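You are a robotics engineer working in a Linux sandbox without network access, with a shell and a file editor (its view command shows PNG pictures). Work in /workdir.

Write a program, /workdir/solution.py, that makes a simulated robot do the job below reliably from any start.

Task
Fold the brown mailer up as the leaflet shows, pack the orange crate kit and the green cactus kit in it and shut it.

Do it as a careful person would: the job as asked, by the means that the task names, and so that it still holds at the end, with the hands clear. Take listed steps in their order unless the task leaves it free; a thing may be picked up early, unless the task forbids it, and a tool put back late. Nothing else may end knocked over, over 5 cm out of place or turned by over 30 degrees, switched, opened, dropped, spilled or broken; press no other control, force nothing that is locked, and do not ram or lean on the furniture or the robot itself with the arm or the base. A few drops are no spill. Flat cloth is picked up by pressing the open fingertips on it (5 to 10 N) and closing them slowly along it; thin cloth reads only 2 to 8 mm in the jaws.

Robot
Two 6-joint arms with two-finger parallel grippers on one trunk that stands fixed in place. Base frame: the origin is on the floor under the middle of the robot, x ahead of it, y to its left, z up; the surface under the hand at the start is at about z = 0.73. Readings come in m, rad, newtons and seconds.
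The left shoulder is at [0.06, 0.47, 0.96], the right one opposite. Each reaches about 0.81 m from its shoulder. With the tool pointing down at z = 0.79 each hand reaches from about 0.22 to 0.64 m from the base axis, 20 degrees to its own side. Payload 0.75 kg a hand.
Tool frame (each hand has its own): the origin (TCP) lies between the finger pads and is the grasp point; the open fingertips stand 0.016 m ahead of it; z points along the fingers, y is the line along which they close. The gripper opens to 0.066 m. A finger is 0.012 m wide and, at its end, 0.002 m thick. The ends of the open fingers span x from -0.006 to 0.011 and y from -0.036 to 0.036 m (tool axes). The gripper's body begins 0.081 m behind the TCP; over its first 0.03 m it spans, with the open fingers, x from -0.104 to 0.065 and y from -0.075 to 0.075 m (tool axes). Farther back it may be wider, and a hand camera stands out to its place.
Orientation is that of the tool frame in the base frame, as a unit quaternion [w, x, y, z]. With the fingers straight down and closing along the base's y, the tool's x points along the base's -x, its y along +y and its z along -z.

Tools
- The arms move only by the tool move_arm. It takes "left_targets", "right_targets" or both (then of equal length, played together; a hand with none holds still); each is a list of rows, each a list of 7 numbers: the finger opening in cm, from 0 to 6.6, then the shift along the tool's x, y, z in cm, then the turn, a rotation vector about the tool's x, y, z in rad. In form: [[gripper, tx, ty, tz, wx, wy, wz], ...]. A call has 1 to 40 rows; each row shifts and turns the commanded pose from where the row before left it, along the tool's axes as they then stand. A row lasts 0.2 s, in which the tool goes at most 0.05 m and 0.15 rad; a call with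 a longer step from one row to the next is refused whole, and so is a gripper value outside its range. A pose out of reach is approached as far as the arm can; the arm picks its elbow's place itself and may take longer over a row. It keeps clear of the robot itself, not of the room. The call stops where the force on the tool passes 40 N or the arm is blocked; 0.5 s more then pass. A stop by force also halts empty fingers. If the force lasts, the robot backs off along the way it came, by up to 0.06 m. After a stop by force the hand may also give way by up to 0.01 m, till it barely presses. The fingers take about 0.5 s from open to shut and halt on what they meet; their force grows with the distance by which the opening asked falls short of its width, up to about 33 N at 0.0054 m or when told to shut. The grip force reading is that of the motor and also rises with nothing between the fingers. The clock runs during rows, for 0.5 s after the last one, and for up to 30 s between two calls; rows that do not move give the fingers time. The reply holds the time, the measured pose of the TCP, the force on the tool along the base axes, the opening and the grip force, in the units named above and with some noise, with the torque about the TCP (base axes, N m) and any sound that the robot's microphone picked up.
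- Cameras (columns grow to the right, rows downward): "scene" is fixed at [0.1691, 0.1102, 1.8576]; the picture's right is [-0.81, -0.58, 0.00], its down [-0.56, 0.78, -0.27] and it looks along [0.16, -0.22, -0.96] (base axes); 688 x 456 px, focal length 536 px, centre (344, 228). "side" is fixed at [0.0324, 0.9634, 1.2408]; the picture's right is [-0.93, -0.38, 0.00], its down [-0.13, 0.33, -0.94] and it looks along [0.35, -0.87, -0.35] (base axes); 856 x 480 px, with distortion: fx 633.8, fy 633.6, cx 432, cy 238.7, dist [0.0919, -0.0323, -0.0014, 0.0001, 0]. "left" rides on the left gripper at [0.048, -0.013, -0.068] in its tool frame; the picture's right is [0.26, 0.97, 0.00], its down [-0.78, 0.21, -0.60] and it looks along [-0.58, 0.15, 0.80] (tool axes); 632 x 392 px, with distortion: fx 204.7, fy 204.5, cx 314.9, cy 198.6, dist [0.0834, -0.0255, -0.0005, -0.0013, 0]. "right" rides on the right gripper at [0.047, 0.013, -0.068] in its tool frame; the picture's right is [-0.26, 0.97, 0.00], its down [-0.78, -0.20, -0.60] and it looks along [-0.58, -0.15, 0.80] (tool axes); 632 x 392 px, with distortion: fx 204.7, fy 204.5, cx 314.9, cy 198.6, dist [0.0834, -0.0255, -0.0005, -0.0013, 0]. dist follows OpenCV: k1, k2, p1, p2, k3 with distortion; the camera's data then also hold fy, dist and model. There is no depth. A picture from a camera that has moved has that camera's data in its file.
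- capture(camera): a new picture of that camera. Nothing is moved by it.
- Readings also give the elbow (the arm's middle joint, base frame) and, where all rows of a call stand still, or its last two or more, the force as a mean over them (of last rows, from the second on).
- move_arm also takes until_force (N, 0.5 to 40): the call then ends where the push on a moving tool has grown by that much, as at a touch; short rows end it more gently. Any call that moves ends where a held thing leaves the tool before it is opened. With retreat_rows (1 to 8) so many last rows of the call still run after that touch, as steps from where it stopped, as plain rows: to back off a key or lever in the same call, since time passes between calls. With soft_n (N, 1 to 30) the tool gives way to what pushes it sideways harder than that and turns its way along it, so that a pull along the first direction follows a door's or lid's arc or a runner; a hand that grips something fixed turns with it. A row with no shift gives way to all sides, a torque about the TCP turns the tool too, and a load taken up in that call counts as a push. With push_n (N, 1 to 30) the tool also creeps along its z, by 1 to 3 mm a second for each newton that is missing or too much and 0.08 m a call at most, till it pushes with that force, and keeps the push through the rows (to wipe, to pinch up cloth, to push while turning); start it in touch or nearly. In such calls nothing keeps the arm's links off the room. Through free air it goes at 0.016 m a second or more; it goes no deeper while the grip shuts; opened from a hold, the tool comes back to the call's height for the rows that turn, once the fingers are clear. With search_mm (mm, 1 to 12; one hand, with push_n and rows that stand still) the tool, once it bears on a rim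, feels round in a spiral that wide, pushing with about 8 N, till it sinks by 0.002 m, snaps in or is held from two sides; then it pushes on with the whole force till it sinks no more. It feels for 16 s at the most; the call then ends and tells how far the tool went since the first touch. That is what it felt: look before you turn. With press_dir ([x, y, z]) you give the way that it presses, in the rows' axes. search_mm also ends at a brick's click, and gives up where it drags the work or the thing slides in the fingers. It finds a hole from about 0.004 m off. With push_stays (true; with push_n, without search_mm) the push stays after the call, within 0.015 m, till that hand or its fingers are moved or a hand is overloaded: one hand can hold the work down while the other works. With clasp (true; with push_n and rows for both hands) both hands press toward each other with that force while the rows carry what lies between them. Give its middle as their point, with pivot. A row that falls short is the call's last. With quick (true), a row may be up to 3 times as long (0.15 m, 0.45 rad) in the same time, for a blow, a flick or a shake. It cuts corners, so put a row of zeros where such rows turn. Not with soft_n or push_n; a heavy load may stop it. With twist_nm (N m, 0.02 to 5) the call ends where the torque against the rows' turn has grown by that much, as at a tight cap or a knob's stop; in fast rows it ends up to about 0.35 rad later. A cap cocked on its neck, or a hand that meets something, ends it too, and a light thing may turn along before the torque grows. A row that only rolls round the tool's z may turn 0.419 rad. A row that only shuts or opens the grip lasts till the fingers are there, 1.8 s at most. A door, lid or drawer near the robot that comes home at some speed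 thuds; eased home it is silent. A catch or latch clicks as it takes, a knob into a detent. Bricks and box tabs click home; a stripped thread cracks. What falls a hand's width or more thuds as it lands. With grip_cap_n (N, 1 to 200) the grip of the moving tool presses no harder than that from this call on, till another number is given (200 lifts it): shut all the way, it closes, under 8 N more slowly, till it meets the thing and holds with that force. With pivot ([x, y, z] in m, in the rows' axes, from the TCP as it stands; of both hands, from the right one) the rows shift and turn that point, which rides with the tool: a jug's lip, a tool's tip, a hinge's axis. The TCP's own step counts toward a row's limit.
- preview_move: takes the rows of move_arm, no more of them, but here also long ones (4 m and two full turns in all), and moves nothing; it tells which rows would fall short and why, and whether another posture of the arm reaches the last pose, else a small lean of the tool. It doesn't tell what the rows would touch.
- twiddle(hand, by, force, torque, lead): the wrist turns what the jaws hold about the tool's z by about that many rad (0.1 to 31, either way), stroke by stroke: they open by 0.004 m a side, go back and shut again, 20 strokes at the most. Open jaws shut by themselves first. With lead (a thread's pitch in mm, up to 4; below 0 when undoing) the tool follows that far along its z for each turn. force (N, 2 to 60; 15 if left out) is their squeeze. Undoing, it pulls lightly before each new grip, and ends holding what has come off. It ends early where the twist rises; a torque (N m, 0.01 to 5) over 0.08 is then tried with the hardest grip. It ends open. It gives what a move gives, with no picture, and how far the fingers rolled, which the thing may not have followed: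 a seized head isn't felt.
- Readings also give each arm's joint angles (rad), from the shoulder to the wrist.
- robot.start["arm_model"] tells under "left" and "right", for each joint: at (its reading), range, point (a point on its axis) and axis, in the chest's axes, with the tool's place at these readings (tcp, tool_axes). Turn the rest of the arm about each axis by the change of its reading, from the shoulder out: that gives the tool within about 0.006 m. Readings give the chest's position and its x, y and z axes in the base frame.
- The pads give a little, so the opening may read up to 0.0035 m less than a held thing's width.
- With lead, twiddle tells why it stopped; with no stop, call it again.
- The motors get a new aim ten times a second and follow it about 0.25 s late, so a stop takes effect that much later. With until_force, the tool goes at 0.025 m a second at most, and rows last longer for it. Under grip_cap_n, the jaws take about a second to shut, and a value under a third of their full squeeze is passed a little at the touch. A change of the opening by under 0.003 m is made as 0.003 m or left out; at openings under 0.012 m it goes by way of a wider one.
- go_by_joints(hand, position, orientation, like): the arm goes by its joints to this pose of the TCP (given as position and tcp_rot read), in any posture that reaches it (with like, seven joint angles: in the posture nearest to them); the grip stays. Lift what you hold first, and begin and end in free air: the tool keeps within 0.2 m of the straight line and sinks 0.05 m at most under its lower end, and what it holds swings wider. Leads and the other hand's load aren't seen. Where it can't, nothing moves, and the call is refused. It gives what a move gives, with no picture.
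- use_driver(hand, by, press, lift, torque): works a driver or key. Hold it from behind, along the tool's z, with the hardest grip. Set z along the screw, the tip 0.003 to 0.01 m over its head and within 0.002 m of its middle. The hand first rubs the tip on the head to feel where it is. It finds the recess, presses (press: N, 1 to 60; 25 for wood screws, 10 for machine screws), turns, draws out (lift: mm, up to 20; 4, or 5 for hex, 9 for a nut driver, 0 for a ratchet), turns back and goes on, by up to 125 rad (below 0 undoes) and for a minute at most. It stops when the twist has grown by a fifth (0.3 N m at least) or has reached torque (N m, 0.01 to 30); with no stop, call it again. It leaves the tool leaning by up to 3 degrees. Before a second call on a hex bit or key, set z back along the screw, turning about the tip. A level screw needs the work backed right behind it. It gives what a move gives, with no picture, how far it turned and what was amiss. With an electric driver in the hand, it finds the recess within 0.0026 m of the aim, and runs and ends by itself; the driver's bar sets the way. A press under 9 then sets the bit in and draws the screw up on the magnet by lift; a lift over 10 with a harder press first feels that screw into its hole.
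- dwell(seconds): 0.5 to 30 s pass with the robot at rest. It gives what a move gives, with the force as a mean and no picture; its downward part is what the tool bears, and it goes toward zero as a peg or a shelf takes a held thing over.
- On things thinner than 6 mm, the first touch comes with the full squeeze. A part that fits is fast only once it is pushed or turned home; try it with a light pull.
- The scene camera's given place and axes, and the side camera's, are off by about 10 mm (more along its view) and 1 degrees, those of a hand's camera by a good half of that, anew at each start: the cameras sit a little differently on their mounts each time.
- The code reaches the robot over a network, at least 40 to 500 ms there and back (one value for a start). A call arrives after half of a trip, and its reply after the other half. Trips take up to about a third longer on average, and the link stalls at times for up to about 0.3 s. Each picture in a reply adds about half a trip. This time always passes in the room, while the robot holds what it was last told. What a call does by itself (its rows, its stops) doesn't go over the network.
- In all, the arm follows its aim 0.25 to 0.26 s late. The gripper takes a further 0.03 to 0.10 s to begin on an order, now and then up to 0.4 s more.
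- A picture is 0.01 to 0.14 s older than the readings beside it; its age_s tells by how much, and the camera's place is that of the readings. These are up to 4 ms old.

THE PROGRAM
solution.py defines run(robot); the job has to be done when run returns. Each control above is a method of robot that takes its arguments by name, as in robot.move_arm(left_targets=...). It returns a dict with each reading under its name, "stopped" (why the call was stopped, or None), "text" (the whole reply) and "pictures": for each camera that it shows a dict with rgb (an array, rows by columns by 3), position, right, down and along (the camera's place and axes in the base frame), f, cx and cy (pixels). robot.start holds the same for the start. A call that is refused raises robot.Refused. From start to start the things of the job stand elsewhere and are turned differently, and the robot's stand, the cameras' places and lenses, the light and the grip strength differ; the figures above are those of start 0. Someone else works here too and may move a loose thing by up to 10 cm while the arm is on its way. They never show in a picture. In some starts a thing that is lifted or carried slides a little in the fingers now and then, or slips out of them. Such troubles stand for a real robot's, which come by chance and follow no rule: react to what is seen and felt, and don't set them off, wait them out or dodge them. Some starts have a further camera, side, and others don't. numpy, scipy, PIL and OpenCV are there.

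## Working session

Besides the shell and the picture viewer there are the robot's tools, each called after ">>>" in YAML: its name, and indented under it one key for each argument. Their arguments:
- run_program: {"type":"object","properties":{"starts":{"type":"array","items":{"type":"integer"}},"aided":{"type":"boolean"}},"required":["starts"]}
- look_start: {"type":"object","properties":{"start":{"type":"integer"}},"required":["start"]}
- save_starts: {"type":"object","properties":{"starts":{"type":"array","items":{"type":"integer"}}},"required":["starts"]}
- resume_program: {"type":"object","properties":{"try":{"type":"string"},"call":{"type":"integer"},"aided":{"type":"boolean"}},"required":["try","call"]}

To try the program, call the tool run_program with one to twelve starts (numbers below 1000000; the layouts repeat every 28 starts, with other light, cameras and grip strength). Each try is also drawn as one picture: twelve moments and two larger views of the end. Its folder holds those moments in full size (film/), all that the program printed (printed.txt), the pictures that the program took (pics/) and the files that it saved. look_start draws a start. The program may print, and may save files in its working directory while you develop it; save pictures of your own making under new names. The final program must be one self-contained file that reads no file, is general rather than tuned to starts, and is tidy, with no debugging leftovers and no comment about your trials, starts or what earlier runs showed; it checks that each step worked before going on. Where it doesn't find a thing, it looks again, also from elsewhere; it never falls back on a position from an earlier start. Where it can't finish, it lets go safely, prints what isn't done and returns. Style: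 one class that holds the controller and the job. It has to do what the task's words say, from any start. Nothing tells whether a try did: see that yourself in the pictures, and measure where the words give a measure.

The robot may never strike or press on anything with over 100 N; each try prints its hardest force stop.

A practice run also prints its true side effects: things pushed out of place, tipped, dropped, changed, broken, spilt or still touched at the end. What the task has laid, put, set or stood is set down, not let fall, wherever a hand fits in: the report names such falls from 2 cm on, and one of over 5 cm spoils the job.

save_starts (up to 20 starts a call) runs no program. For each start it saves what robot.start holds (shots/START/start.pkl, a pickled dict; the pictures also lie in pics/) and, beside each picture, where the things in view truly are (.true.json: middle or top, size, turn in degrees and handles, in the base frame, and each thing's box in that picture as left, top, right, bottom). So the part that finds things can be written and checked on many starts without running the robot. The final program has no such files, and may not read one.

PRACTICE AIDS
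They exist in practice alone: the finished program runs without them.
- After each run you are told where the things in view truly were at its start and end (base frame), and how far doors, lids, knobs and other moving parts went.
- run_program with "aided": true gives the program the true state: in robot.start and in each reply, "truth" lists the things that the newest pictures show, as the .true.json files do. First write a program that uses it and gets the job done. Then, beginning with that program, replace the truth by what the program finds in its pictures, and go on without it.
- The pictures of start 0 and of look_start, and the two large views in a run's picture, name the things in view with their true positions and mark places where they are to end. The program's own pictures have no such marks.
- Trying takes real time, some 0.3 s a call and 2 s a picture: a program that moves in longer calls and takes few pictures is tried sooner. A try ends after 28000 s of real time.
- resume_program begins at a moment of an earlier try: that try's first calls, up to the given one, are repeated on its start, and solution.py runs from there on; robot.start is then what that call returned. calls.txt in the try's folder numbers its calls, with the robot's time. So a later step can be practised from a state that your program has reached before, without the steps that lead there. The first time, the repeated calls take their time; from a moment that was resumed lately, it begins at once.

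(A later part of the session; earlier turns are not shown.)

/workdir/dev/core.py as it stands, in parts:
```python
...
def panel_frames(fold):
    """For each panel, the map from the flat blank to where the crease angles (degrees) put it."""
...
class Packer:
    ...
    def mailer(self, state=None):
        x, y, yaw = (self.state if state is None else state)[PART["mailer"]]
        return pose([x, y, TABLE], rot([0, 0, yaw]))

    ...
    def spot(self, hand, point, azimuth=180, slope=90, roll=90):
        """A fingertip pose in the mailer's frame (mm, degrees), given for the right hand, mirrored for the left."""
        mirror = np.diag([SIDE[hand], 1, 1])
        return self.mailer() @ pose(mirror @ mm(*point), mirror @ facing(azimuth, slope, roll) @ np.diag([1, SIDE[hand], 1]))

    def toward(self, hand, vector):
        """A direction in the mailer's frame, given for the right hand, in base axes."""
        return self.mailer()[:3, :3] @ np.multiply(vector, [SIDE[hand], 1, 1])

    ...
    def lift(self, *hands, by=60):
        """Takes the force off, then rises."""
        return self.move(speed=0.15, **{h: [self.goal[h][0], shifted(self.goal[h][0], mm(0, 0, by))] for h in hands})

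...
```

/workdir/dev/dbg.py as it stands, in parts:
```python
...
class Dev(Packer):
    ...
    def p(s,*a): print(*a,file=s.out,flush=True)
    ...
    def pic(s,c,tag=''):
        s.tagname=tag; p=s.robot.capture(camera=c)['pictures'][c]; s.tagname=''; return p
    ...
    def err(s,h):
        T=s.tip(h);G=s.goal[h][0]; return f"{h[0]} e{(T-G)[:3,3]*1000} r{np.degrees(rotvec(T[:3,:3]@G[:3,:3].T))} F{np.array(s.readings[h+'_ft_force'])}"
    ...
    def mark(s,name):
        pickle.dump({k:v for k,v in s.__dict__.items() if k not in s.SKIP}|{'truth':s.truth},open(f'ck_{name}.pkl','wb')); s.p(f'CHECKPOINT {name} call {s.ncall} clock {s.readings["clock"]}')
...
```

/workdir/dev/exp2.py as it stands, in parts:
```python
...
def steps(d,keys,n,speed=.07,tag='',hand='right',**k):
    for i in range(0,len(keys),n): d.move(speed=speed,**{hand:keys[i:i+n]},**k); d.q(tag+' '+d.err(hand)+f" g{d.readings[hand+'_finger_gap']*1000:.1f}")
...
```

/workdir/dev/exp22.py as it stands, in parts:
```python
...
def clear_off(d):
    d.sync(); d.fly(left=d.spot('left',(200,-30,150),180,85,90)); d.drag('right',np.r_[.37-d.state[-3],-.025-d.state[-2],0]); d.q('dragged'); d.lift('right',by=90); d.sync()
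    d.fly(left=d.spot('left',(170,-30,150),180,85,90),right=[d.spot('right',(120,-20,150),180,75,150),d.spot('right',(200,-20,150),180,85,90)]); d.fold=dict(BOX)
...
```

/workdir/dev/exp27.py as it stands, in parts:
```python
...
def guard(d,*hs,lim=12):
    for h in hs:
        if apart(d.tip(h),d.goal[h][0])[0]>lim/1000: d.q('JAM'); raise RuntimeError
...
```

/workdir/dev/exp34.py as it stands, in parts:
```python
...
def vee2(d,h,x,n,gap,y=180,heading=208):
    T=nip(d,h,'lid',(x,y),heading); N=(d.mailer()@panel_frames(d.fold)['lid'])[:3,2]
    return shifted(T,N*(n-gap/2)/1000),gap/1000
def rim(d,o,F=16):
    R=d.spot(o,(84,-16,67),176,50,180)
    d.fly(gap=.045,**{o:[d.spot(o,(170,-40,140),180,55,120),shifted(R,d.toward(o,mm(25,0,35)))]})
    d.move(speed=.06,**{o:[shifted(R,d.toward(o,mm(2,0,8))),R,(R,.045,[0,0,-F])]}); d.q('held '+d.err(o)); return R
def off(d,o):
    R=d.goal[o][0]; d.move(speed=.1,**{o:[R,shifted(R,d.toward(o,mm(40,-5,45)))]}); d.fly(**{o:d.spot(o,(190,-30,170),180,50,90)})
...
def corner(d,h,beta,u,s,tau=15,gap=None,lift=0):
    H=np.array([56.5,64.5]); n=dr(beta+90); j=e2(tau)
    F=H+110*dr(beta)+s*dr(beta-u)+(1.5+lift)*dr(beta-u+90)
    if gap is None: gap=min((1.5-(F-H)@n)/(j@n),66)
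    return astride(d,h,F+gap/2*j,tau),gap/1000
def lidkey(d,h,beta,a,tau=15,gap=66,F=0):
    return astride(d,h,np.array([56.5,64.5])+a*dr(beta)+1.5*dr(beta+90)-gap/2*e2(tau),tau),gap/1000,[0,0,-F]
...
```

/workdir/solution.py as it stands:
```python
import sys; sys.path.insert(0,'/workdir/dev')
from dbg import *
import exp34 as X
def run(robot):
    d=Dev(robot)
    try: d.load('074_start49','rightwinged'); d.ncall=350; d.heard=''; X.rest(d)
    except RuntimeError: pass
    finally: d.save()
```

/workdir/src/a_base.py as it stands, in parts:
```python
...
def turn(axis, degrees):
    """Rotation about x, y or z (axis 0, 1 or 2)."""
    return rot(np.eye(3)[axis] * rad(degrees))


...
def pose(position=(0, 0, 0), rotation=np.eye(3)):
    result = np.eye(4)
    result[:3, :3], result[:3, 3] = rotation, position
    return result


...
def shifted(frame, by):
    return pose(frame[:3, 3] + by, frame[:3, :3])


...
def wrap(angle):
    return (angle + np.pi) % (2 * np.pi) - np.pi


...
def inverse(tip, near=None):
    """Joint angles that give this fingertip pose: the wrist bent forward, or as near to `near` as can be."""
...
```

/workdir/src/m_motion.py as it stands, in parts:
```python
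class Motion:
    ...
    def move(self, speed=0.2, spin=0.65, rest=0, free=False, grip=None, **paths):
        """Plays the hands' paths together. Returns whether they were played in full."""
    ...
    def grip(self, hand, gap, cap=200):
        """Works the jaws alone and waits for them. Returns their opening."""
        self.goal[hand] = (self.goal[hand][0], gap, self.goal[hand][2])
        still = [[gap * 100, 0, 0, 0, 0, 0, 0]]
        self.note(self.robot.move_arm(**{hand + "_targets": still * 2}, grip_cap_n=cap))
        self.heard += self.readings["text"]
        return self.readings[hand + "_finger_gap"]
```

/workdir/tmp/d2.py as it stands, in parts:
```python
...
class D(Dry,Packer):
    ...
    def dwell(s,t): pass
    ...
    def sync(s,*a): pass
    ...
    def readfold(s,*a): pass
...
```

```bash
cd /workdir; dev/K 76 | sed -E 's/ (bw|fw)=(89|90|91)//g; s/F\[[^]]*\]//'
```

```text
352 671s held l e[4.2 0.1 0.2]  | 0.374 -0.022 -93.0 0 llw=87 lid=-9 rlw=87 tf=43
357 688s g42.1 f0.1 r e[0.6 -0.2 -1.2]  | 0.375 -0.023 -93.0 0 llw=87 lid=1 rlw=87 tf=43
358 690s g42.1 f0.0 r e[2.7 -1.3 0.2]  | 0.375 -0.023 -93.0 0 llw=87 lid=5 rlw=87 tf=51
359 691s g45.4 f0.5 r e[3.4 -0.8 5.9]  | 0.375 -0.023 -93.0 0 llw=87 lid=8 rlw=87 tf=72
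360 692s g42.4 f0.5 r e[0.1 1.7 3.9]  | 0.375 -0.023 -93.0 0 llw=87 lid=2 rlw=87 tf=117
361 694s g31.6 f0.3 r e[-2.9 3.5 2.2]  | 0.375 -0.023 -93.0 0 llw=87 lid=1 rlw=87 tf=141
362 695s g21.1 f1.9 r e[-4.5 3.6 3.1]  | 0.375 -0.023 -93.0 0 llw=87 lid=-1 rlw=87 tf=152
363 696s g7.4 f7.8 r e[-2. 3.6 1.9]  | 0.375 -0.023 -93.0 0 llw=87 lid=-1 rlw=87 tf=172
364 699s out | 0.375 -0.023 -93.0 0 llw=87 lid=-1 rlw=87 tf=92
CHECKPOINT tuckv call 364 clock 699.3
365 701s r e[-1.5 -0.2 -0.1]  g65.9 | 0.375 -0.023 -93.0 0 llw=87 lid=-1 rlw=87 tf=92
366 702s r e[1.5 -0.6 -2.3]  g65.9 | 0.375 -0.023 -93.0 0 llw=87 lid=4 rlw=87 tf=92
367 703s r e[6.3 -1.6 1.3]  g65.9 | 0.375 -0.023 -93.0 0 llw=87 lid=13 rlw=87 tf=92
368 704s r e[9.2 -0.8 4.7]  g65.9 | 0.375 -0.023 -93.0 0 llw=88 lid=23 rlw=87 tf=92
369 705s r e[6.6 1.8 4.3]  g44.4 | 0.375 -0.023 -93.0 0 llw=91 lid=32 rlw=87 tf=116
370 706s r e[3.5 2.5 4.8]  g44.8 | 0.374 -0.023 -93.0 0 llw=91 lid=41 rlw=88 tf=122
371 708s r e[3.4 3. 4.]  g44.4 | 0.374 -0.023 -94.0 0 llw=91 lid=48 rlw=88 tf=125
372 710s r e[2.9 3.3 5.6]  g45.4 | 0.374 -0.024 -94.0 0 llw=94 lid=54 rlw=88 tf=124
373 711s r e[3.2 3. 4.]  g48.7 | 0.373 -0.024 -94.0 0 llw=94 lid=60 rlw=88 tf=122
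CHECKPOINT in call 373 clock 710.9
375 712s r e[6.9 1.1 4.8]  g65.9 | 0.373 -0.024 -94.0 0 llw=93 lid=58 rlw=88 tf=106
376 714s r e[13. 1.8 12.5]  g65.9 | 0.372 -0.024 -95.0 0 llw=93 lid=59 rlw=88 tf=104
377 715s r e[18.8 3.7 20.1]  g65.9 | 0.372 -0.024 -95.0 0 llw=93 lid=59 rlw=88 tf=104
378 716s r e[19.9 3.9 24.3]  g65.9 | 0.372 -0.024 -95.0 0 llw=93 lid=59 rlw=88 tf=104
379 717s r e[20. 3.6 24.1]  g65.9 | 0.372 -0.024 -95.0 0 llw=93 lid=59 rlw=88 tf=103
380 719s up | 0.364 -0.029 -100.0 0 llw=88 lid=39 rlw=88 tf=92
382 724s shut | 0.363 -0.029 -100.0 0 llw=88 lid=38 rlw=88 tf=92
383 734s later | 0.363 -0.029 -100.0 0 llw=87 lid=37 rlw=87 tf=92
CHECKPOINT shut call 385 clock 734.4
```

```bash
cd /workdir; cat > dev/exp35.py <<'E'
from exp34 import *
def pack(d,h,kit,x,slope=82,roll=180,y=-3):
    c,yaw,width=kit; M=d.mailer(); hold=inv(M)@d.spot(h,(0,y,7),90,slope,roll)
    put=M@pose(mm(x,5,3))@hold
    q=lambda T:inverse(inv(d.shoulder[h])@T)
    get=min((pose([*c[:2],TABLE],turn(2,yaw+a))@hold for a in(-90,90)),key=lambda T:abs(q(T)[5]-q(put)[5]))
    up=lambda T,z:shifted(T,mm(0,0,z))
    d.fly(gap=OPEN,**{h:[up(get,110),up(get,35)]}); d.move(speed=.08,rest=1,**{h:get}); g=d.grip(h,0,12); d.q(f'gripped {g} '+d.err(h))
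    d.move(**{h:up(get,110)}); d.sync(); put=d.mailer()@pose(mm(x,5,3))@hold
    d.fly(**{h:[shifted(put@pose(mm(0,0,-90)),d.toward(h,mm(150,-40,0))),shifted(put@pose(mm(0,0,-85)),d.toward(h,mm(0,-15,0)))]}); d.move(speed=.08,rest=2,**{h:[put@pose(mm(0,0,-55)),up(put,-1)]}); d.q('down '+d.err(h))
    d.grip(h,width+.006); d.move(speed=.1,**{h:[put@pose(mm(0,0,-50)),shifted(put@pose(mm(0,0,-85)),d.toward(h,mm(0,-20,0)))]}); d.fly(**{h:shifted(put@pose(mm(0,0,-95)),d.toward(h,mm(150,-40,0)))}); d.q('packed')
def crease(d,h,name,pt,heading,up,top,back):
    d.sync(); d.readfold('back','lid',own(h,name)); w=d.fold.get(own(h,name),0); r=.6*(top-15)+4
    at=lambda a,back=0:nip(d,h,name,pt,heading,{name:a},up,back)
    d.fly(gap=.04,**{h:[at(w,back),at(w)]}); d.grip(h,0); d.q('pinched '+G(d,h))
    d.move(speed=.08,**{h:[at(a) for a in np.r_[np.linspace(w,top,9),np.linspace(top,r,5)]]}); d.grip(h,.03); d.move(speed=.15,**{h:at(r,back)}); d.q('half'); d.fold[own(h,name)]=r
def wing(d,h):
    d.fly(gap=.04,**{h:d.spot(h,(190,20,190),180,60,20)}); crease(d,h,'wing',(113,186),245,1,85,50); d.sync(); d.readfold('back','lid')
    d.fly(gap=.04,**{h:[vee2(d,h,145,22,40,186)[0],vee2(d,h,125,22,40,186)[0]]})
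    for key,w in (((100,30,40),50),((78,40,45),88),((58,38,41),118),((44,29,32),140),((42,18,21),150),((42,6,8),160)):
        d.fold.update({own(h,'wing'):w}); d.move(speed=.06,**{h:vee2(d,h,*key,186)})
    d.q(G(d,h)+d.err(h)); d.fold.update({own(h,'wing'):90})
    d.move(speed=.05,**{h:[vee2(d,h,*key,186) for key in ((42,18,21),(44,29,32),(58,38,41),(78,42,48),(100,42,50),(140,40,50))]}); d.q('out'); d.mark(h+'winged')
def cage(d,h):
    o=HANDS[h=='left']; d.sync(); d.readfold('back','lid','tuck'); b0=180-d.fold['back']-d.fold['lid']; k=lambda *a,**kw:corner(d,h,*a,**kw); u0=d.fold['tuck']
    d.fly(gap=.042,**{h:[d.spot(h,(160,30,240),180,50,0),k(b0,u0,42,4,gap=42,lift=16)[0]]})
    for key in ((b0,u0+3,42,4,42),(b0,65,41,4,44),(b0,88,40,4),(b0-4,104,40,2),(80,106,40,0),(65,106,40,2),(50,108,39,7),(42,110,37,10),(35,111,34,13),(28,111,29,15),(21,110,23,15),(14,107,19,15)):
        d.fold.update(lid=90-key[0],tuck=key[1]); steps(d,[k(*key)],1,hand=h,speed=.05); guard(d,h,lim=18)
    d.mark('in'); d.pic(h); d.fold.update(lid=90,tuck=90)
    steps(d,[lidkey(d,h,13,76,13),lidkey(d,h,6,76,8),lidkey(d,h,0,76,3,F=4),lidkey(d,h,0,76,3,F=10)],1,hand=h,speed=.05,rest=1)
    d.lift(h,by=60); d.q('up'); off(d,o); d.q('shut'); d.dwell(10); d.q('later'); d.pic(h); d.pic('scene'); d.mark('shut')
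def all(d):
    clear_off(d); pack(d,'left',kit(d,'orange crate kit'),27); pack(d,'left',kit(d,'green cactus kit'),-29); kit(d,'orange crate kit'); kit(d,'green cactus kit'); d.mark('packed')
    d.fold.update({'left wing':0,'right wing':0,'tuck':0}); close(d)
def close(d):
    d.sync(); rim(d,'right'); wing(d,'left'); off(d,'right'); rim(d,'left'); wing(d,'right')
    d.fly(gap=.045,right=d.spot('right',(190,20,210),180,45,90)); crease(d,'right','tuck',(55,254),190,-1,90,65); d.mark('tucked'); cage(d,'right')
E
dev/D exp35 "d.begin(.372,-.023,-94); d.fold=dict(X.BOX,lid=-8)" "X.pack(d,'left',((.49,.19),-96,.05),27)" "X.pack(d,'left',((.346,.296),-103,.045),-29)" "X.close(d)"
sed -i "s/exp34/exp35/; s/d.load(.*/d.load('059_start49','tamped'); d.ncall=280; d.heard=''; X.all(d)/" solution.py
```

```text
1 pack:8>fly:608 l 17 l.d405/lw=-0
2 pack:8 l 3 l.d405/lw=-1
3 pack:9 l 3 l.d405/lw=-1
5 pack:10 l 7 left Q2LIM 1.15 
```

```bash
cd /workdir; sed -i 's/slope=82,roll=180/slope=77,roll=180/; s/for a in(-90,90)),key=lambda T:abs(q(T)\[5\]-q(put)\[5\]))/for a in(-90,90)),key=lambda T:abs(q(T)[5]-q(put)[5]))/' dev/exp35.py; dev/D exp35 "d.begin(.372,-.023,-94); d.fold=dict(X.BOX,lid=-8)" "X.pack(d,'left',((.517,.199),-96,.05),27)" "X.pack(d,'left',((.346,.296),-103,.045),-29)"; grep -n "kit" runs/060*/log.txt | head -3
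```

```text
4 pack:10>fly:608 l 16 l.d405/tuck=2
2:orange crate kit [0.517, 0.199, 0.738] -74.0 0
6:green cactus kit [0.346, 0.296, 0.739] -103.0 0
10:orange crate kit [0.358, -0.049, 0.741] 173.0 0
```

>>> resume_program:
  try: "059_start49"
  call: 280
  aided: true

```text
start 49: the program ran to its end; ended at 683 s after 86 calls; force stops 1, the hardest at 40 N; side effects: mailer lid is still touched; picture: runs/077_start49/film.png
truly, at the start (base frame, m): brown mailer middle [0.297, -0.045, 0.731], turned -93.0 degrees; orange crate kit middle [0.491, 0.193, 0.738], turned -96.0 degrees; brown mailer inside top [0.301, -0.046, 0.733], turned -93.0 degrees; green cactus kit middle [0.346, 0.296, 0.739], turned -103.0 degrees; pink-potted cactus middle [0.43, 0.365, 0.753], turned -81.0 degrees; blue-potted cactus middle [0.49, 0.365, 0.745], turned -63.0 degrees; yellow-potted cactus middle [0.49, 0.425, 0.747], turned -72.0 degrees; red-potted cactus middle [0.43, 0.425, 0.745], turned -90.0 degrees; white-potted cactus middle [0.55, 0.365, 0.749], turned -45.0 degrees; black-potted cactus middle [0.55, 0.425, 0.753], turned -54.0 degrees; bare slate base middle [0.487, 0.55, 0.738], turned -90.0 degrees; brown mailer front wall middle [0.209, -0.04, 0.731], turned to 0.0 degrees (shut 90.0, open 0.0); brown mailer right outer wall middle [0.29, -0.165, 0.731], turned to -0.0 degrees (shut 90.0, open 0.0); brown mailer back wall middle [0.385, -0.051, 0.731], turned to -0.0 degrees (shut 90.0, open 0.0); brown mailer right front ear middle [0.204, -0.15, 0.731], turned to -0.0 degrees (shut 90.0, open 0.0); brown mailer right wall top middle [0.288, -0.2, 0.731], turned to 0.0 degrees (shut 90.0, open 0.0)
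truly, at the end (base frame, m): brown mailer middle [0.354, -0.026, 0.731], turned -96.0 degrees; orange crate kit middle [0.364, -0.042, 0.741], turned 175.0 degrees; brown mailer inside top [0.358, -0.026, 0.733], turned -96.0 degrees; green cactus kit middle [0.361, 0.002, 0.751], turned 175.0 degrees; brown mailer tuck flap middle [0.298, -0.02, 0.857], turned to 54.1 degrees (shut 90.0, open 0.0); brown mailer lid middle [0.367, -0.027, 0.829], turned to 49.5 degrees (shut 90.0, open 0.0); brown mailer right lid wing middle [0.343, -0.103, 0.812], turned to 88.1 degrees (shut 90.0, open 0.0); brown mailer front wall middle [0.298, -0.02, 0.763], turned to 89.9 degrees (shut 90.0, open 0.0); brown mailer right wall top middle [0.345, -0.11, 0.794], turned to 91.5 degrees (shut 90.0, open 0.0); brown mailer left lid wing middle [0.36, 0.051, 0.812], turned to 90.7 degrees (shut 90.0, open 0.0); brown mailer right front ear middle [0.314, -0.107, 0.762], turned to 89.5 degrees (shut 90.0, open 0.0); brown mailer right inner wall middle [0.345, -0.107, 0.763], turned to 88.1 degrees (shut 90.0, open 0.0); brown mailer right outer wall middle [0.345, -0.114, 0.763], turned to 89.6 degrees (shut 90.0, open 0.0); brown mailer left wall top middle [0.363, 0.059, 0.794], turned to 94.8 degrees (shut 90.0, open 0.0); brown mailer right back ear middle [0.376, -0.114, 0.761], turned to 89.5 degrees (shut 90.0, open 0.0); brown mailer back wall middle [0.41, -0.032, 0.763], turned to 91.1 degrees (shut 90.0, open 0.0)
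truly, parts that move: brown mailer front wall turns from 90 (shut) to 0 (open) degrees: 0 at the start, 0 to 142.6 on the way, 89.9 at the end; brown mailer right outer wall turns from 90 (shut) to 0 (open) degrees: -0 at the start, -0 to 90.4 on the way, 89.6 at the end; brown mailer back wall turns from 90 (shut) to 0 (open) degrees: -0 at the start, -0.1 to 136.2 on the way, 91.1 at the end; brown mailer right front ear turns from 90 (shut) to 0 (open) degrees: -0 at the start, -17 to 144.6 on the way, 89.5 at the end; brown mailer right wall top turns from 90 (shut) to 0 (open) degrees: 0 at the start, -0.2 to 137 on the way, 91.5 at the end; brown mailer left outer wall turns from 90 (shut) to 0 (open) degrees: -0 at the start, -0 to 90.4 on the way, 89.6 at the end; brown mailer left wall top turns from 90 (shut) to 0 (open) degrees: 0 at the start, -1 to 99.4 on the way, 94.8 at the end; brown mailer right inner wall turns from 90 (shut) to 0 (open) degrees: 0 at the start, -0.3 to 112.9 on the way, 88.1 at the end
```

```bash
cd /workdir; dev/K 77 | sed -E 's/ (bw|fw)=(89|90|91)//g; s/F\[[^]]*\]//' | grep -v CHECKP
```

```text
282 501s dragged | 0.358 -0.019 -96.0 0 fw=88
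orange crate kit [0.517, 0.199, 0.738] -74.0 0
287 514s gripped 0.0494 l e[-2.2 -1.6 -1.3]  | 0.362 -0.02 -95.0 0 rlw=-5
290 522s down l e[-0.5 -1.1 2.7]  | 0.352 -0.032 -96.0 0
293 527s packed | 0.352 -0.032 -96.0 0 rlw=-5
green cactus kit [0.346, 0.296, 0.739] -103.0 0
296 535s gripped 0.0444 l e[-2.5 0.9 -1.5]  | 0.352 -0.032 -96.0 0 lid=-6 rlw=-5
299 542s down l e[2. -6.4 13.7]  | 0.352 -0.032 -96.0 0 lid=-6
302 547s packed | 0.351 -0.027 -97.0 0 rlw=-5
orange crate kit [0.361, -0.043, 0.741] 174.0 0
green cactus kit [0.357, 0.0, 0.751] 174.0 28
304 553s held r e[2.3 1.5 1.5]  | 0.351 -0.027 -97.0 0 lid=-6 rlw=-5
307 559s pinched g2.0 f32.9 | 0.351 -0.026 -97.0 0 llw=1 lid=-6 rlw=-5
310 568s half | 0.351 -0.026 -96.0 0 llw=40 lid=-8 rlw=-5
317 578s g8.0 f2.8 l e[7. -0.7 -1.1]  | 0.352 -0.025 -97.0 0 llw=172 lid=-7 rlw=-5
318 582s out | 0.352 -0.025 -96.0 0 llw=91 lid=-6 rlw=-5
322 595s held l e[7. -1.7 -0.1]  | 0.352 -0.025 -97.0 0 llw=91 lid=-6 rlw=-5
325 600s pinched g1.8 f32.8 | 0.352 -0.025 -97.0 0 llw=91 lid=-6 rlw=-4
328 609s half | 0.351 -0.026 -98.0 0 llw=91 lid=-7 rlw=36
335 620s g7.6 f5.5 r e[-1.1 1.8 0.1]  | 0.351 -0.026 -98.0 0 llw=91 lid=-7 rlw=172
336 624s out | 0.351 -0.026 -98.0 0 llw=91 lid=-8 rlw=88
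339 632s pinched g1.8 f32.5 | 0.351 -0.026 -98.0 0 llw=91 lid=-8 rlw=88
342 641s half | 0.351 -0.026 -98.0 0 llw=91 lid=-6 rlw=88 tf=41
344 648s r e[3.3 1.3 -0.6]  g42.8 | 0.351 -0.026 -98.0 0 llw=91 lid=-6 rlw=88 tf=41
345 649s r e[4.7 -0.1 2.3]  g42.8 | 0.351 -0.026 -98.0 0 llw=91 lid=-3 rlw=88 tf=47
346 650s r e[5. -0.3 3.9]  g42.7 | 0.351 -0.026 -98.0 0 llw=91 rlw=88 tf=66
347 652s r e[6.2 -0.5 9.5]  g39.8 | 0.351 -0.026 -98.0 0 llw=91 lid=3 rlw=88 tf=84
348 653s r e[6.7 -0.3 10.2]  g40.0 | 0.351 -0.026 -98.0 0 llw=91 lid=14 rlw=88 tf=94
349 654s r e[1.2 2.9 8.8]  g43.3 | 0.351 -0.026 -98.0 0 llw=95 lid=31 rlw=88 tf=95
350 656s r e[-3.8 3.7 4.5]  g46.8 | 0.352 -0.026 -98.0 0 llw=97 lid=49 rlw=88 tf=96
351 657s r e[-5.3 4.5 3.6]  g46.8 | 0.352 -0.026 -98.0 0 llw=99 lid=57 rlw=88 tf=96
352 658s r e[-5.4 4.7 3.2]  g46.8 | 0.352 -0.026 -97.0 0 llw=102 lid=62 rlw=88 tf=96
353 658s r e[-4.5 4.4 3.4]  g43.1 | 0.353 -0.026 -97.0 0 llw=105 lid=67 rlw=88 tf=93
354 659s r e[-3.7 4.4 3.]  g40.5 | 0.354 -0.026 -96.0 0 llw=111 lid=70 rlw=88 tf=90
355 660s r e[-2.8 5. 5.6]  g41.2 | 0.354 -0.026 -96.0 0 llw=121 lid=75 rlw=88 tf=85
357 662s r e[8.4 0.7 5.1]  g65.9 | 0.354 -0.026 -96.0 0 llw=118 lid=71 rlw=88 tf=65
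358 663s r e[8.8 1.2 10.7]  g65.9 | 0.354 -0.026 -96.0 0 llw=128 lid=74 rlw=88 tf=54
359 664s r e[9.6 1.6 17.]  g65.9 | 0.354 -0.026 -96.0 0 llw=135 lid=76 rlw=88 tf=54
360 665s r e[9.9 1.4 16.3]  g65.9 | 0.354 -0.026 -96.0 0 llw=137 lid=76 rlw=88 tf=54
361 667s up | 0.354 -0.026 -96.0 0 llw=99 lid=51 rlw=88 tf=54
363 672s shut | 0.354 -0.026 -96.0 0 llw=91 lid=50 rlw=88 tf=54
364 682s later | 0.354 -0.026 -96.0 0 llw=91 lid=50 rlw=88 tf=54
```

View /workdir/runs/077_start49/film.png

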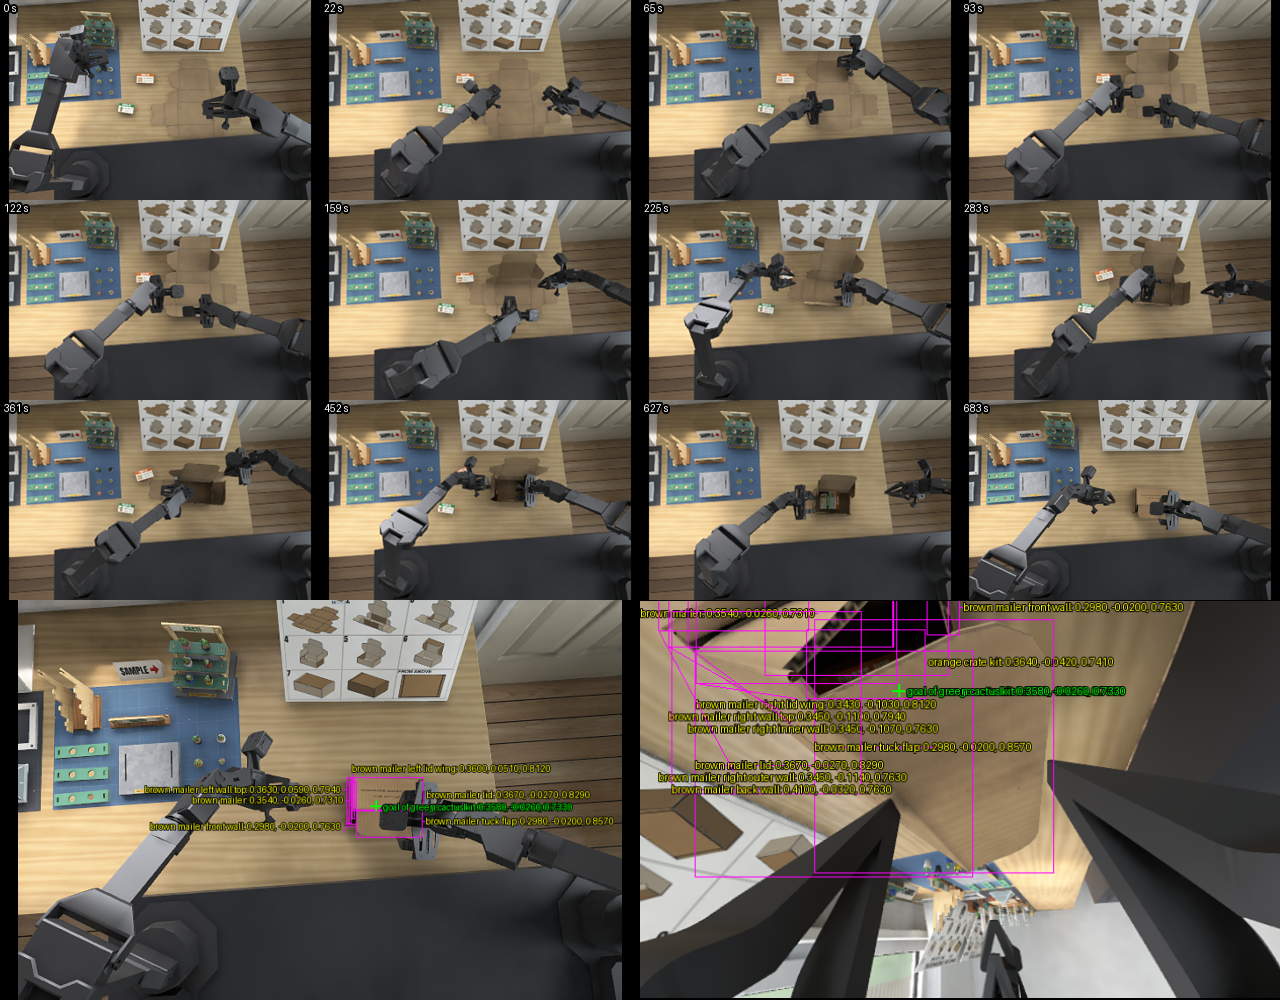

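```bash
cd /workdir; cat > dev/exp36.py <<'E'
from exp35 import *
def ckey(d,h,beta,u,tau,gap):
    s=(gap*np.cos(rad(90-beta-tau))-1.5+1.5*np.cos(rad(u)))/np.sin(rad(u))
    return corner(d,h,beta,u,s,tau,gap)
def cage(d,h):
    o=HANDS[h=='left']; d.sync(); d.readfold('back','lid','tuck'); b0=180-d.fold['back']-d.fold['lid']; k=lambda *a,**kw:corner(d,h,*a,**kw); u0=d.fold['tuck']
    R=d.spot(o,(88,-16,67),176,50,180); d.move(speed=.06,**{o:[d.goal[o][0],shifted(R,mm(0,0,15)),R,(R,.045,[0,0,-12])]}); d.q(d.err(o))
    d.fly(gap=.044,**{h:[d.spot(h,(160,30,240),180,50,0),k(b0,u0,42,-4,gap=44,lift=16)[0]]})
    for key in ((b0,u0+3,42,-4,44),(b0,65,41,-4,44),(b0,90,41,-4,44)):
        d.fold.update(lid=90-key[0],tuck=key[1]); steps(d,[k(*key)],1,hand=h,speed=.05)
    for key in ((b0,118,-4,38),(80,118,5,38),(65,118,12,38),(50,118,20,38),(42,118,24,38),(35,118,27,38),(28,116,28,38),(22,114,28,34),(17,111,28,34)):
        d.fold.update(lid=90-key[0],tuck=key[1]); steps(d,[ckey(d,h,*key)],1,hand=h,speed=.05); guard(d,h,lim=18)
    d.mark('in'); d.pic(h); d.fold.update(lid=90,tuck=90)
    steps(d,[lidkey(d,h,15,78,12,50),lidkey(d,h,6,78,8),lidkey(d,h,0,78,3,F=4),lidkey(d,h,0,78,3,F=10)],1,hand=h,speed=.05,rest=1)
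    d.lift(h,by=60); d.q('up'); off(d,o); d.q('shut'); d.dwell(10); d.q('later'); d.pic(h); d.pic('scene'); d.mark('shut')
E
dev/D exp36 "d.begin(.352,-.026,-98); d.fold=dict(X.BOX,lid=-6,tuck=41)|{'left wing':90,'right wing':90}; X.rim(d,'left')" "X.cage(d,'right')"
sed -i "s/exp35/exp36/; s/d.load(.*/d.load('077_start49','tucked'); d.ncall=342; d.heard=''; X.cage(d,'right')/" solution.py
```

```text
(no output)
```

>>> resume_program:
  try: "077_start49"
  call: 342
  aided: true

```text
start 49: the program ran to its end; ended at 688 s after 25 calls; force stops 0; side effects: mailer flap is still touched; picture: runs/078_start49/film.png
truly, at the start (base frame, m): brown mailer middle [0.297, -0.045, 0.731], turned -93.0 degrees; orange crate kit middle [0.491, 0.193, 0.738], turned -96.0 degrees; brown mailer inside top [0.301, -0.046, 0.733], turned -93.0 degrees; green cactus kit middle [0.346, 0.296, 0.739], turned -103.0 degrees; pink-potted cactus middle [0.43, 0.365, 0.753], turned -81.0 degrees; blue-potted cactus middle [0.49, 0.365, 0.745], turned -63.0 degrees; yellow-potted cactus middle [0.49, 0.425, 0.747], turned -72.0 degrees; red-potted cactus middle [0.43, 0.425, 0.745], turned -90.0 degrees; white-potted cactus middle [0.55, 0.365, 0.749], turned -45.0 degrees; black-potted cactus middle [0.55, 0.425, 0.753], turned -54.0 degrees; bare slate base middle [0.487, 0.55, 0.738], turned -90.0 degrees; brown mailer front wall middle [0.209, -0.04, 0.731], turned to 0.0 degrees (shut 90.0, open 0.0); brown mailer right outer wall middle [0.29, -0.165, 0.731], turned to -0.0 degrees (shut 90.0, open 0.0); brown mailer back wall middle [0.385, -0.051, 0.731], turned to -0.0 degrees (shut 90.0, open 0.0); brown mailer right front ear middle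 [0.204, -0.15, 0.731], turned to -0.0 degrees (shut 90.0, open 0.0); brown mailer right wall top middle [0.288, -0.2, 0.731], turned to 0.0 degrees (shut 90.0, open 0.0)
truly, at the end (base frame, m): brown mailer middle [0.358, -0.036, 0.731], turned -96.0 degrees; orange crate kit middle [0.367, -0.051, 0.741], turned 175.0 degrees; brown mailer inside top [0.362, -0.036, 0.733], turned -96.0 degrees; brown mailer tuck flap middle [0.292, -0.029, 0.853], turned to 30.0 degrees (shut 90.0, open 0.0); brown mailer lid middle [0.367, -0.037, 0.823], turned to 57.3 degrees (shut 90.0, open 0.0); brown mailer right lid wing middle [0.346, -0.112, 0.804], turned to 91.2 degrees (shut 90.0, open 0.0); brown mailer front wall middle [0.302, -0.03, 0.763], turned to 89.7 degrees (shut 90.0, open 0.0); brown mailer right wall top middle [0.349, -0.121, 0.794], turned to 93.9 degrees (shut 90.0, open 0.0); brown mailer left lid wing middle [0.362, 0.041, 0.804], turned to 89.2 degrees (shut 90.0, open 0.0); brown mailer right inner wall middle [0.35, -0.117, 0.763], turned to 85.6 degrees (shut 90.0, open 0.0); brown mailer right outer wall middle [0.349, -0.124, 0.763], turned to 89.6 degrees (shut 90.0, open 0.0); brown mailer left wall top middle [0.367, 0.049, 0.795], turned to 81.0 degrees (shut 90.0, open 0.0); brown mailer right back ear middle [0.38, -0.124, 0.761], turned to 89.5 degrees (shut 90.0, open 0.0); brown mailer left front ear middle [0.335, 0.052, 0.762], turned to 89.5 degrees (shut 90.0, open 0.0); brown mailer back wall middle [0.414, -0.042, 0.763], turned to 91.0 degrees (shut 90.0, open 0.0); brown mailer left inner wall middle [0.366, 0.045, 0.765], turned to 98.3 degrees (shut 90.0, open 0.0)
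truly, parts that move: brown mailer front wall turns from 90 (shut) to 0 (open) degrees: 0 at the start, 0 to 89.7 on the way, 89.7 at the end; brown mailer right outer wall turns from 90 (shut) to 0 (open) degrees: -0 at the start, -0 to 90.4 on the way, 89.6 at the end; brown mailer back wall turns from 90 (shut) to 0 (open) degrees: -0 at the start, -0 to 91.2 on the way, 91 at the end; brown mailer right front ear turns from 90 (shut) to 0 (open) degrees: -0 at the start, -0 to -0 on the way, -0 at the end; brown mailer right wall top turns from 90 (shut) to 0 (open) degrees: 0 at the start, 0 to 94.5 on the way, 93.9 at the end; brown mailer left wall top turns from 90 (shut) to 0 (open) degrees: 80.6 at the start, 80.6 to 81 on the way, 81 at the end; brown mailer right inner wall turns from 90 (shut) to 0 (open) degrees: 97.2 at the start, 85.6 to 97.2 on the way, 85.6 at the end; brown mailer left inner wall turns from 90 (shut) to 0 (open) degrees: 98.7 at the start, 98.3 to 98.7 on the way, 98.3 at the end
```

```bash
cd /workdir; dev/K 78 | sed -E 's/ (bw|fw)=(89|90|91)//g; s/F\[[^]]*\]//' | grep -v CHECKP
```

```text
343 645s l e[5.1 0.4 -1.6]  | 0.358 -0.034 -95.0 0 llw=89 rlw=91 tf=35
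345 652s r e[2.6 -0.8 -1.2]  g44.0 | 0.358 -0.034 -95.0 0 llw=89 lid=1 rlw=91 tf=35
346 653s r e[4.6 -1.6 1.5]  g44.0 | 0.358 -0.035 -95.0 0 llw=89 lid=6 rlw=91 tf=39
347 654s r e[3.8 1. 4.4]  g44.0 | 0.358 -0.035 -95.0 0 llw=89 lid=12 rlw=91 tf=54
348 655s r e[3.7 4.7 13.6]  g38.4 | 0.358 -0.035 -95.0 0 llw=89 lid=16 rlw=91 tf=36
349 656s r e[1.7 5. 14.5]  g38.2 | 0.358 -0.035 -95.0 0 llw=89 lid=27 rlw=91 tf=36
350 658s r e[3.3 4.5 9.5]  g37.9 | 0.359 -0.035 -95.0 0 llw=89 lid=41 rlw=91 tf=35
351 659s r e[5.3 1.1 4.3]  g37.9 | 0.359 -0.035 -95.0 0 llw=89 lid=57 rlw=91 tf=35
352 660s r e[4.9 1. 4.7]  g37.8 | 0.359 -0.035 -95.0 0 llw=89 lid=64 rlw=91 tf=35
353 661s r e[4.8 1. 5.]  g37.8 | 0.359 -0.035 -95.0 0 llw=89 lid=71 rlw=91 tf=35
354 662s r e[5.4 0.9 4.]  g37.8 | 0.359 -0.035 -95.0 0 llw=89 lid=77 rlw=91 tf=35
355 663s r e[5.2 0.1 2.7]  g33.5 | 0.359 -0.035 -95.0 0 llw=89 lid=81 rlw=91 tf=35
356 664s r e[5.6 -0. 3.8]  g33.5 | 0.359 -0.035 -95.0 0 llw=89 lid=84 rlw=91 tf=35
358 666s r e[-0.2 1.8 1.4]  g50.1 | 0.358 -0.035 -96.0 0 llw=89 lid=81 rlw=91 tf=33
359 667s r e[0.4 2.6 2.5]  g65.9 | 0.358 -0.035 -96.0 0 llw=89 lid=82 rlw=91 tf=34
360 668s r e[-0.1 2.2 3.7]  g65.9 | 0.358 -0.035 -96.0 0 llw=89 lid=87 rlw=91 tf=30
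361 670s r e[0.2 1.9 2.9]  g65.8 | 0.358 -0.035 -96.0 0 llw=89 lid=87 rlw=91 tf=24
362 671s up | 0.358 -0.035 -96.0 0 llw=89 lid=59 rlw=91 tf=29
364 676s shut | 0.358 -0.036 -96.0 0 llw=89 lid=58 rlw=91 tf=30
365 687s later | 0.358 -0.036 -96.0 0 llw=89 lid=57 rlw=91 tf=30
```

```bash
cd /workdir; cat > dev/exp37.py <<'E'
from exp36 import *
def J(d,h): return f" q{wrap(d.planned[h]-d.joints[h])*1000} w{d.way[h]}"
def rim(d,o,F=12):
    R=d.spot(o,(87,-16,67),176,50,180)
    d.fly(gap=.045,**{o:[d.spot(o,(170,-40,140),180,55,120),shifted(R,d.toward(o,mm(25,0,35)))]}); d.q('over '+d.err(o)+J(d,o)); d.p(d.trail[o]*1000)
    d.move(speed=.06,**{o:[shifted(R,d.toward(o,mm(2,0,8))),R,(R,.045,[0,0,-F])]}); d.q('held '+d.err(o)+J(d,o)); return R
def tuckv(d,h):
    d.sync(); d.readfold('back','lid','tuck'); u0=d.fold['tuck']
    def at(down,n,gap):
        T=nip(d,h,'lid',(30,229.5-down),235); N=(d.mailer()@panel_frames(d.fold)['lid'])[:3,2]
        return shifted(T,N*(n-gap/2)/1000),gap/1000
    d.fly(gap=.05,**{h:[d.spot(h,(160,30,240),180,50,0),at(-52,38,50)[0]]})
    for key,u in (((-22,41,50),60),((-2,46,50),88),((18,40,43),118),((31,30,33),140),((33,25,27),148)):
        d.fold.update(tuck=u); d.move(speed=.06,**{h:at(*key)}); d.q(G(d,h)+d.err(h))
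    d.fold.update(tuck=80)
    d.move(speed=.05,**{h:[at(*key) for key in ((31,30,33),(18,40,43),(0,46,50),(-18,46,50),(-24,63,66))]}); d.q('out'); d.mark('tuckv')
    d.fly(**{h:at(-50,50,66)[0]})
def cage(d,h):
    o=HANDS[h=='left']; d.sync(); d.readfold('back','lid','tuck'); b0=180-d.fold['back']-d.fold['lid']
    d.fly(gap=OPEN,**{h:[d.spot(h,(150,30,240),180,55,0),lidkey(d,h,b0+3,150,-6)[0]]})
    for b,a,t in ((b0+3,94,-6),(82,94,0),(66,92,8),(56,86,14)):
        d.fold.update(lid=90-b); steps(d,[lidkey(d,h,b,a,t)],1,hand=h,speed=.07)
    for key in ((50,104,18,44),(44,114,22,38),(35,117,27,38),(28,116,28,38),(22,114,28,34),(16,111,28,34)):
        d.fold.update(lid=90-key[0],tuck=key[1]); steps(d,[ckey(d,h,*key)],1,hand=h,speed=.05); guard(d,h,lim=18)
    d.mark('in'); d.pic(h); d.fold.update(lid=90,tuck=90)
    steps(d,[lidkey(d,h,14,78,12,50),lidkey(d,h,6,78,8),lidkey(d,h,0,78,3,F=4),lidkey(d,h,0,78,3,F=10)],1,hand=h,speed=.05,rest=1)
    d.lift(h,by=60); d.q('up'); off(d,o); d.q('shut'); d.dwell(10); d.q('later'); d.pic(h); d.pic('scene'); d.mark('shut')
def close(d):
    d.fold.update({'left wing':0,'right wing':0,'tuck':0})
    d.sync(); rim(d,'right'); wing(d,'left'); d.p(J(d,'left')); off(d,'right'); rim(d,'left')
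    d.fly(gap=.045,right=d.spot('right',(190,20,210),180,45,90)); crease(d,'right','tuck',(55,258),190,-1,108,65); d.mark('tucked'); tuckv(d,'right'); wing(d,'right'); cage(d,'right')
E
dev/D exp37 "d.begin(.352,-.026,-98); d.fold=dict(X.BOX,lid=-6)" "X.close(d)"
sed -i "s/exp36/exp37/; s/d.load(.*/d.load('077_start49','packed'); d.ncall=302; d.heard=''; X.close(d)/" solution.py
```

```text
(no output)
```

>>> resume_program:
  try: "077_start49"
  call: 302
  aided: true

```text
start 49: the program ran to its end; ended at 662 s after 54 calls; force stops 0; side effects: mailer lid is still touched; mailer flap is still touched; mailer left roll is still touched; picture: runs/079_start49/film.png
truly, at the start (base frame, m): brown mailer middle [0.297, -0.045, 0.731], turned -93.0 degrees; orange crate kit middle [0.491, 0.193, 0.738], turned -96.0 degrees; brown mailer inside top [0.301, -0.046, 0.733], turned -93.0 degrees; green cactus kit middle [0.346, 0.296, 0.739], turned -103.0 degrees; pink-potted cactus middle [0.43, 0.365, 0.753], turned -81.0 degrees; blue-potted cactus middle [0.49, 0.365, 0.745], turned -63.0 degrees; yellow-potted cactus middle [0.49, 0.425, 0.747], turned -72.0 degrees; red-potted cactus middle [0.43, 0.425, 0.745], turned -90.0 degrees; white-potted cactus middle [0.55, 0.365, 0.749], turned -45.0 degrees; black-potted cactus middle [0.55, 0.425, 0.753], turned -54.0 degrees; bare slate base middle [0.487, 0.55, 0.738], turned -90.0 degrees; brown mailer front wall middle [0.209, -0.04, 0.731], turned to 0.0 degrees (shut 90.0, open 0.0); brown mailer right outer wall middle [0.29, -0.165, 0.731], turned to -0.0 degrees (shut 90.0, open 0.0); brown mailer back wall middle [0.385, -0.051, 0.731], turned to -0.0 degrees (shut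 90.0, open 0.0); brown mailer right front ear middle [0.204, -0.15, 0.731], turned to -0.0 degrees (shut 90.0, open 0.0); brown mailer right wall top middle [0.288, -0.2, 0.731], turned to 0.0 degrees (shut 90.0, open 0.0)
truly, at the end (base frame, m): brown mailer middle [0.347, -0.029, 0.731], turned -102.0 degrees; orange crate kit middle [0.355, -0.046, 0.741], turned 169.0 degrees; brown mailer inside top [0.351, -0.03, 0.733], turned -102.0 degrees; green cactus kit middle [0.356, -0.002, 0.751], turned 169.0 degrees; brown mailer tuck flap middle [0.347, -0.029, 0.893], turned to 90.8 degrees (shut 90.0, open 0.0); brown mailer left wall top middle [0.365, 0.054, 0.795], turned to 82.2 degrees (shut 90.0, open 0.0); brown mailer left outer wall middle [0.365, 0.058, 0.763], turned to 89.7 degrees (shut 90.0, open 0.0); brown mailer left front ear middle [0.334, 0.061, 0.762], turned to 89.5 degrees (shut 90.0, open 0.0); brown mailer left inner wall middle [0.364, 0.051, 0.764], turned to 97.1 degrees (shut 90.0, open 0.0); brown mailer left lid wing middle [0.381, 0.042, 0.842], turned to 89.9 degrees (shut 90.0, open 0.0); brown mailer lid middle [0.387, -0.038, 0.848], turned to 13.4 degrees (shut 90.0, open 0.0); brown mailer right lid wing middle [0.349, -0.109, 0.842], turned to 88.0 degrees (shut 90.0, open 0.0); brown mailer right wall top middle [0.329, -0.112, 0.795], turned to 82.7 degrees (shut 90.0, open 0.0); brown mailer front wall middle [0.291, -0.017, 0.763], turned to 89.6 degrees (shut 90.0, open 0.0); brown mailer back wall middle [0.401, -0.041, 0.763], turned to 91.2 degrees (shut 90.0, open 0.0); brown mailer right inner wall middle [0.33, -0.109, 0.764], turned to 96.6 degrees (shut 90.0, open 0.0)
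truly, parts that move: brown mailer front wall turns from 90 (shut) to 0 (open) degrees: 0 at the start, 0 to 89.6 on the way, 89.6 at the end; brown mailer right outer wall turns from 90 (shut) to 0 (open) degrees: -0 at the start, -0 to 90.4 on the way, 89.6 at the end; brown mailer back wall turns from 90 (shut) to 0 (open) degrees: -0 at the start, -0 to 91.2 on the way, 91.2 at the end; brown mailer right front ear turns from 90 (shut) to 0 (open) degrees: -0 at the start, -0 to -0 on the way, -0 at the end; brown mailer right wall top turns from 90 (shut) to 0 (open) degrees: 0 at the start, 0 to 82.7 on the way, 82.7 at the end; brown mailer left wall top turns from 90 (shut) to 0 (open) degrees: 80.6 at the start, 80.6 to 82.2 on the way, 82.2 at the end; brown mailer right inner wall turns from 90 (shut) to 0 (open) degrees: 97.2 at the start, 96.6 to 97.2 on the way, 96.6 at the end; brown mailer left inner wall turns from 90 (shut) to 0 (open) degrees: 98.7 at the start, 97.1 to 98.7 on the way, 97.1 at the end
```

```bash
cd /workdir; dev/K 79 | sed -E 's/ (bw|fw)=(89|90|91)//g; s/F\[[^]]*\]//' | grep -v CHECKP
```

```text
303 551s over r e[2.6 0.9 1.1]  q[6. -3.7 5.2 -13.1 -6.9 35.1] w[1. 1. -1. 1. -1. 1.] | 0.351 -0.027 -97.0 0 lid=-6 rlw=-5
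[[8.7 9.3 0.9 0. 4.7 0.]
 [-3. -8.3 -11.8 0. -7. 0.]]
304 553s held r e[1.9 1. 0.2]  q[-1.8 -1.8 3.7 -11.5 6.3 10.6] w[1. 1. -1. 1. -1. -1.] | 0.351 -0.027 -97.0 0 lid=-6 rlw=-5
307 559s pinched g2.0 f33.2 | 0.351 -0.026 -97.0 0 lid=-6 rlw=-5
310 568s half | 0.352 -0.025 -97.0 0 llw=40 lid=-7 rlw=-5
317 578s g7.6 f3.1 l e[7.6 -0.2 -1.]  | 0.353 -0.025 -97.0 0 llw=172 lid=-7 rlw=-5
318 582s out | 0.353 -0.025 -97.0 0 llw=90 lid=-7 rlw=-5
 q[2.5 -2.6 -1.9 -3128.3 2114.2 3132.6] w[1. -1. 1. 1. 1. 1.]
321 593s over l e[8.6 -1.2 -0.1]  q[-0.4 -3.9 5.3 -3126.4 1190.5 3109.6] w[-1. 1. -1. -1. -1. -1.] | 0.353 -0.024 -97.0 0 llw=90 lid=-7 rlw=-5
[[1.6 10.3 1.4 0. 9.9 0.]
 [-3.1 -13.9 -13.2 0. 11.5 0.]]
322 595s held l e[8.4 -1.9 -0.2]  q[-0.4 -6.1 11.1 -3131.4 1079.1 3133.8] w[-1. 1. -1. -1. -1. 1.] | 0.353 -0.024 -97.0 0 llw=90 lid=-7 rlw=-5
325 602s pinched g2.0 f33.1 | 0.353 -0.025 -97.0 0 llw=90 lid=-7 rlw=-5
328 610s half | 0.355 -0.024 -96.0 0 llw=90 lid=-7 rlw=-5 tf=52
330 617s g50.3 f0.0 r e[2. 0. 1.9]  | 0.355 -0.025 -96.0 0 llw=90 lid=-3 rlw=-5 tf=54
331 618s g50.3 f0.4 r e[3. 1.1 3.2]  | 0.355 -0.025 -96.0 0 llw=90 lid=-2 rlw=-5 tf=82
332 619s g43.5 f0.7 r e[2.6 1.6 4.4]  | 0.355 -0.025 -96.0 0 llw=90 lid=-4 rlw=-5 tf=116
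333 620s g32.8 f0.8 r e[-1.2 3.2 2.6]  | 0.355 -0.025 -96.0 0 llw=90 lid=-6 rlw=-5 tf=139
334 621s g27.2 f0.9 r e[0.7 3.6 3.3]  | 0.355 -0.025 -96.0 0 llw=90 lid=-8 rlw=-5 tf=144
335 624s out | 0.355 -0.025 -96.0 0 llw=90 lid=-6 rlw=-5 tf=76
339 629s pinched g2.0 f32.8 | 0.355 -0.025 -96.0 0 llw=90 lid=-8 rlw=-6 tf=76
342 638s half | 0.355 -0.026 -97.0 0 llw=90 lid=-6 rlw=24 tf=75
349 649s g6.9 f10.1 r e[0.2 0.9 2.8]  | 0.356 -0.026 0.733 -96.0 1 llw=90 lid=-7 rlw=172 tf=75
350 652s out | 0.355 -0.026 -97.0 0 llw=90 lid=-6 rlw=88
352 656s r e[1.6 0.1 1.6]  g65.9 | 0.355 -0.026 -97.0 0 llw=90 lid=-7 rlw=88 tf=76
353 658s r e[3.8 -1.7 -2.1]  g65.9 | 0.353 -0.027 -98.0 0 llw=90 lid=2 rlw=88 tf=76
354 659s r e[5.7 -0.7 1.]  g65.9 | 0.351 -0.028 -100.0 0 llw=90 lid=14 rlw=88 tf=75
355 660s r e[6. -0.8 4.5]  g65.9 | 0.349 -0.029 -101.0 0 llw=90 lid=22 rlw=88 tf=75
356 662s r e[17.4 -3.8 11.9]  g53.8 | 0.347 -0.029 -102.0 0 llw=90 lid=13 rlw=88 tf=91
356 662s JAM | 0.347 -0.029 -102.0 0 llw=90 lid=13 rlw=88 tf=91
```

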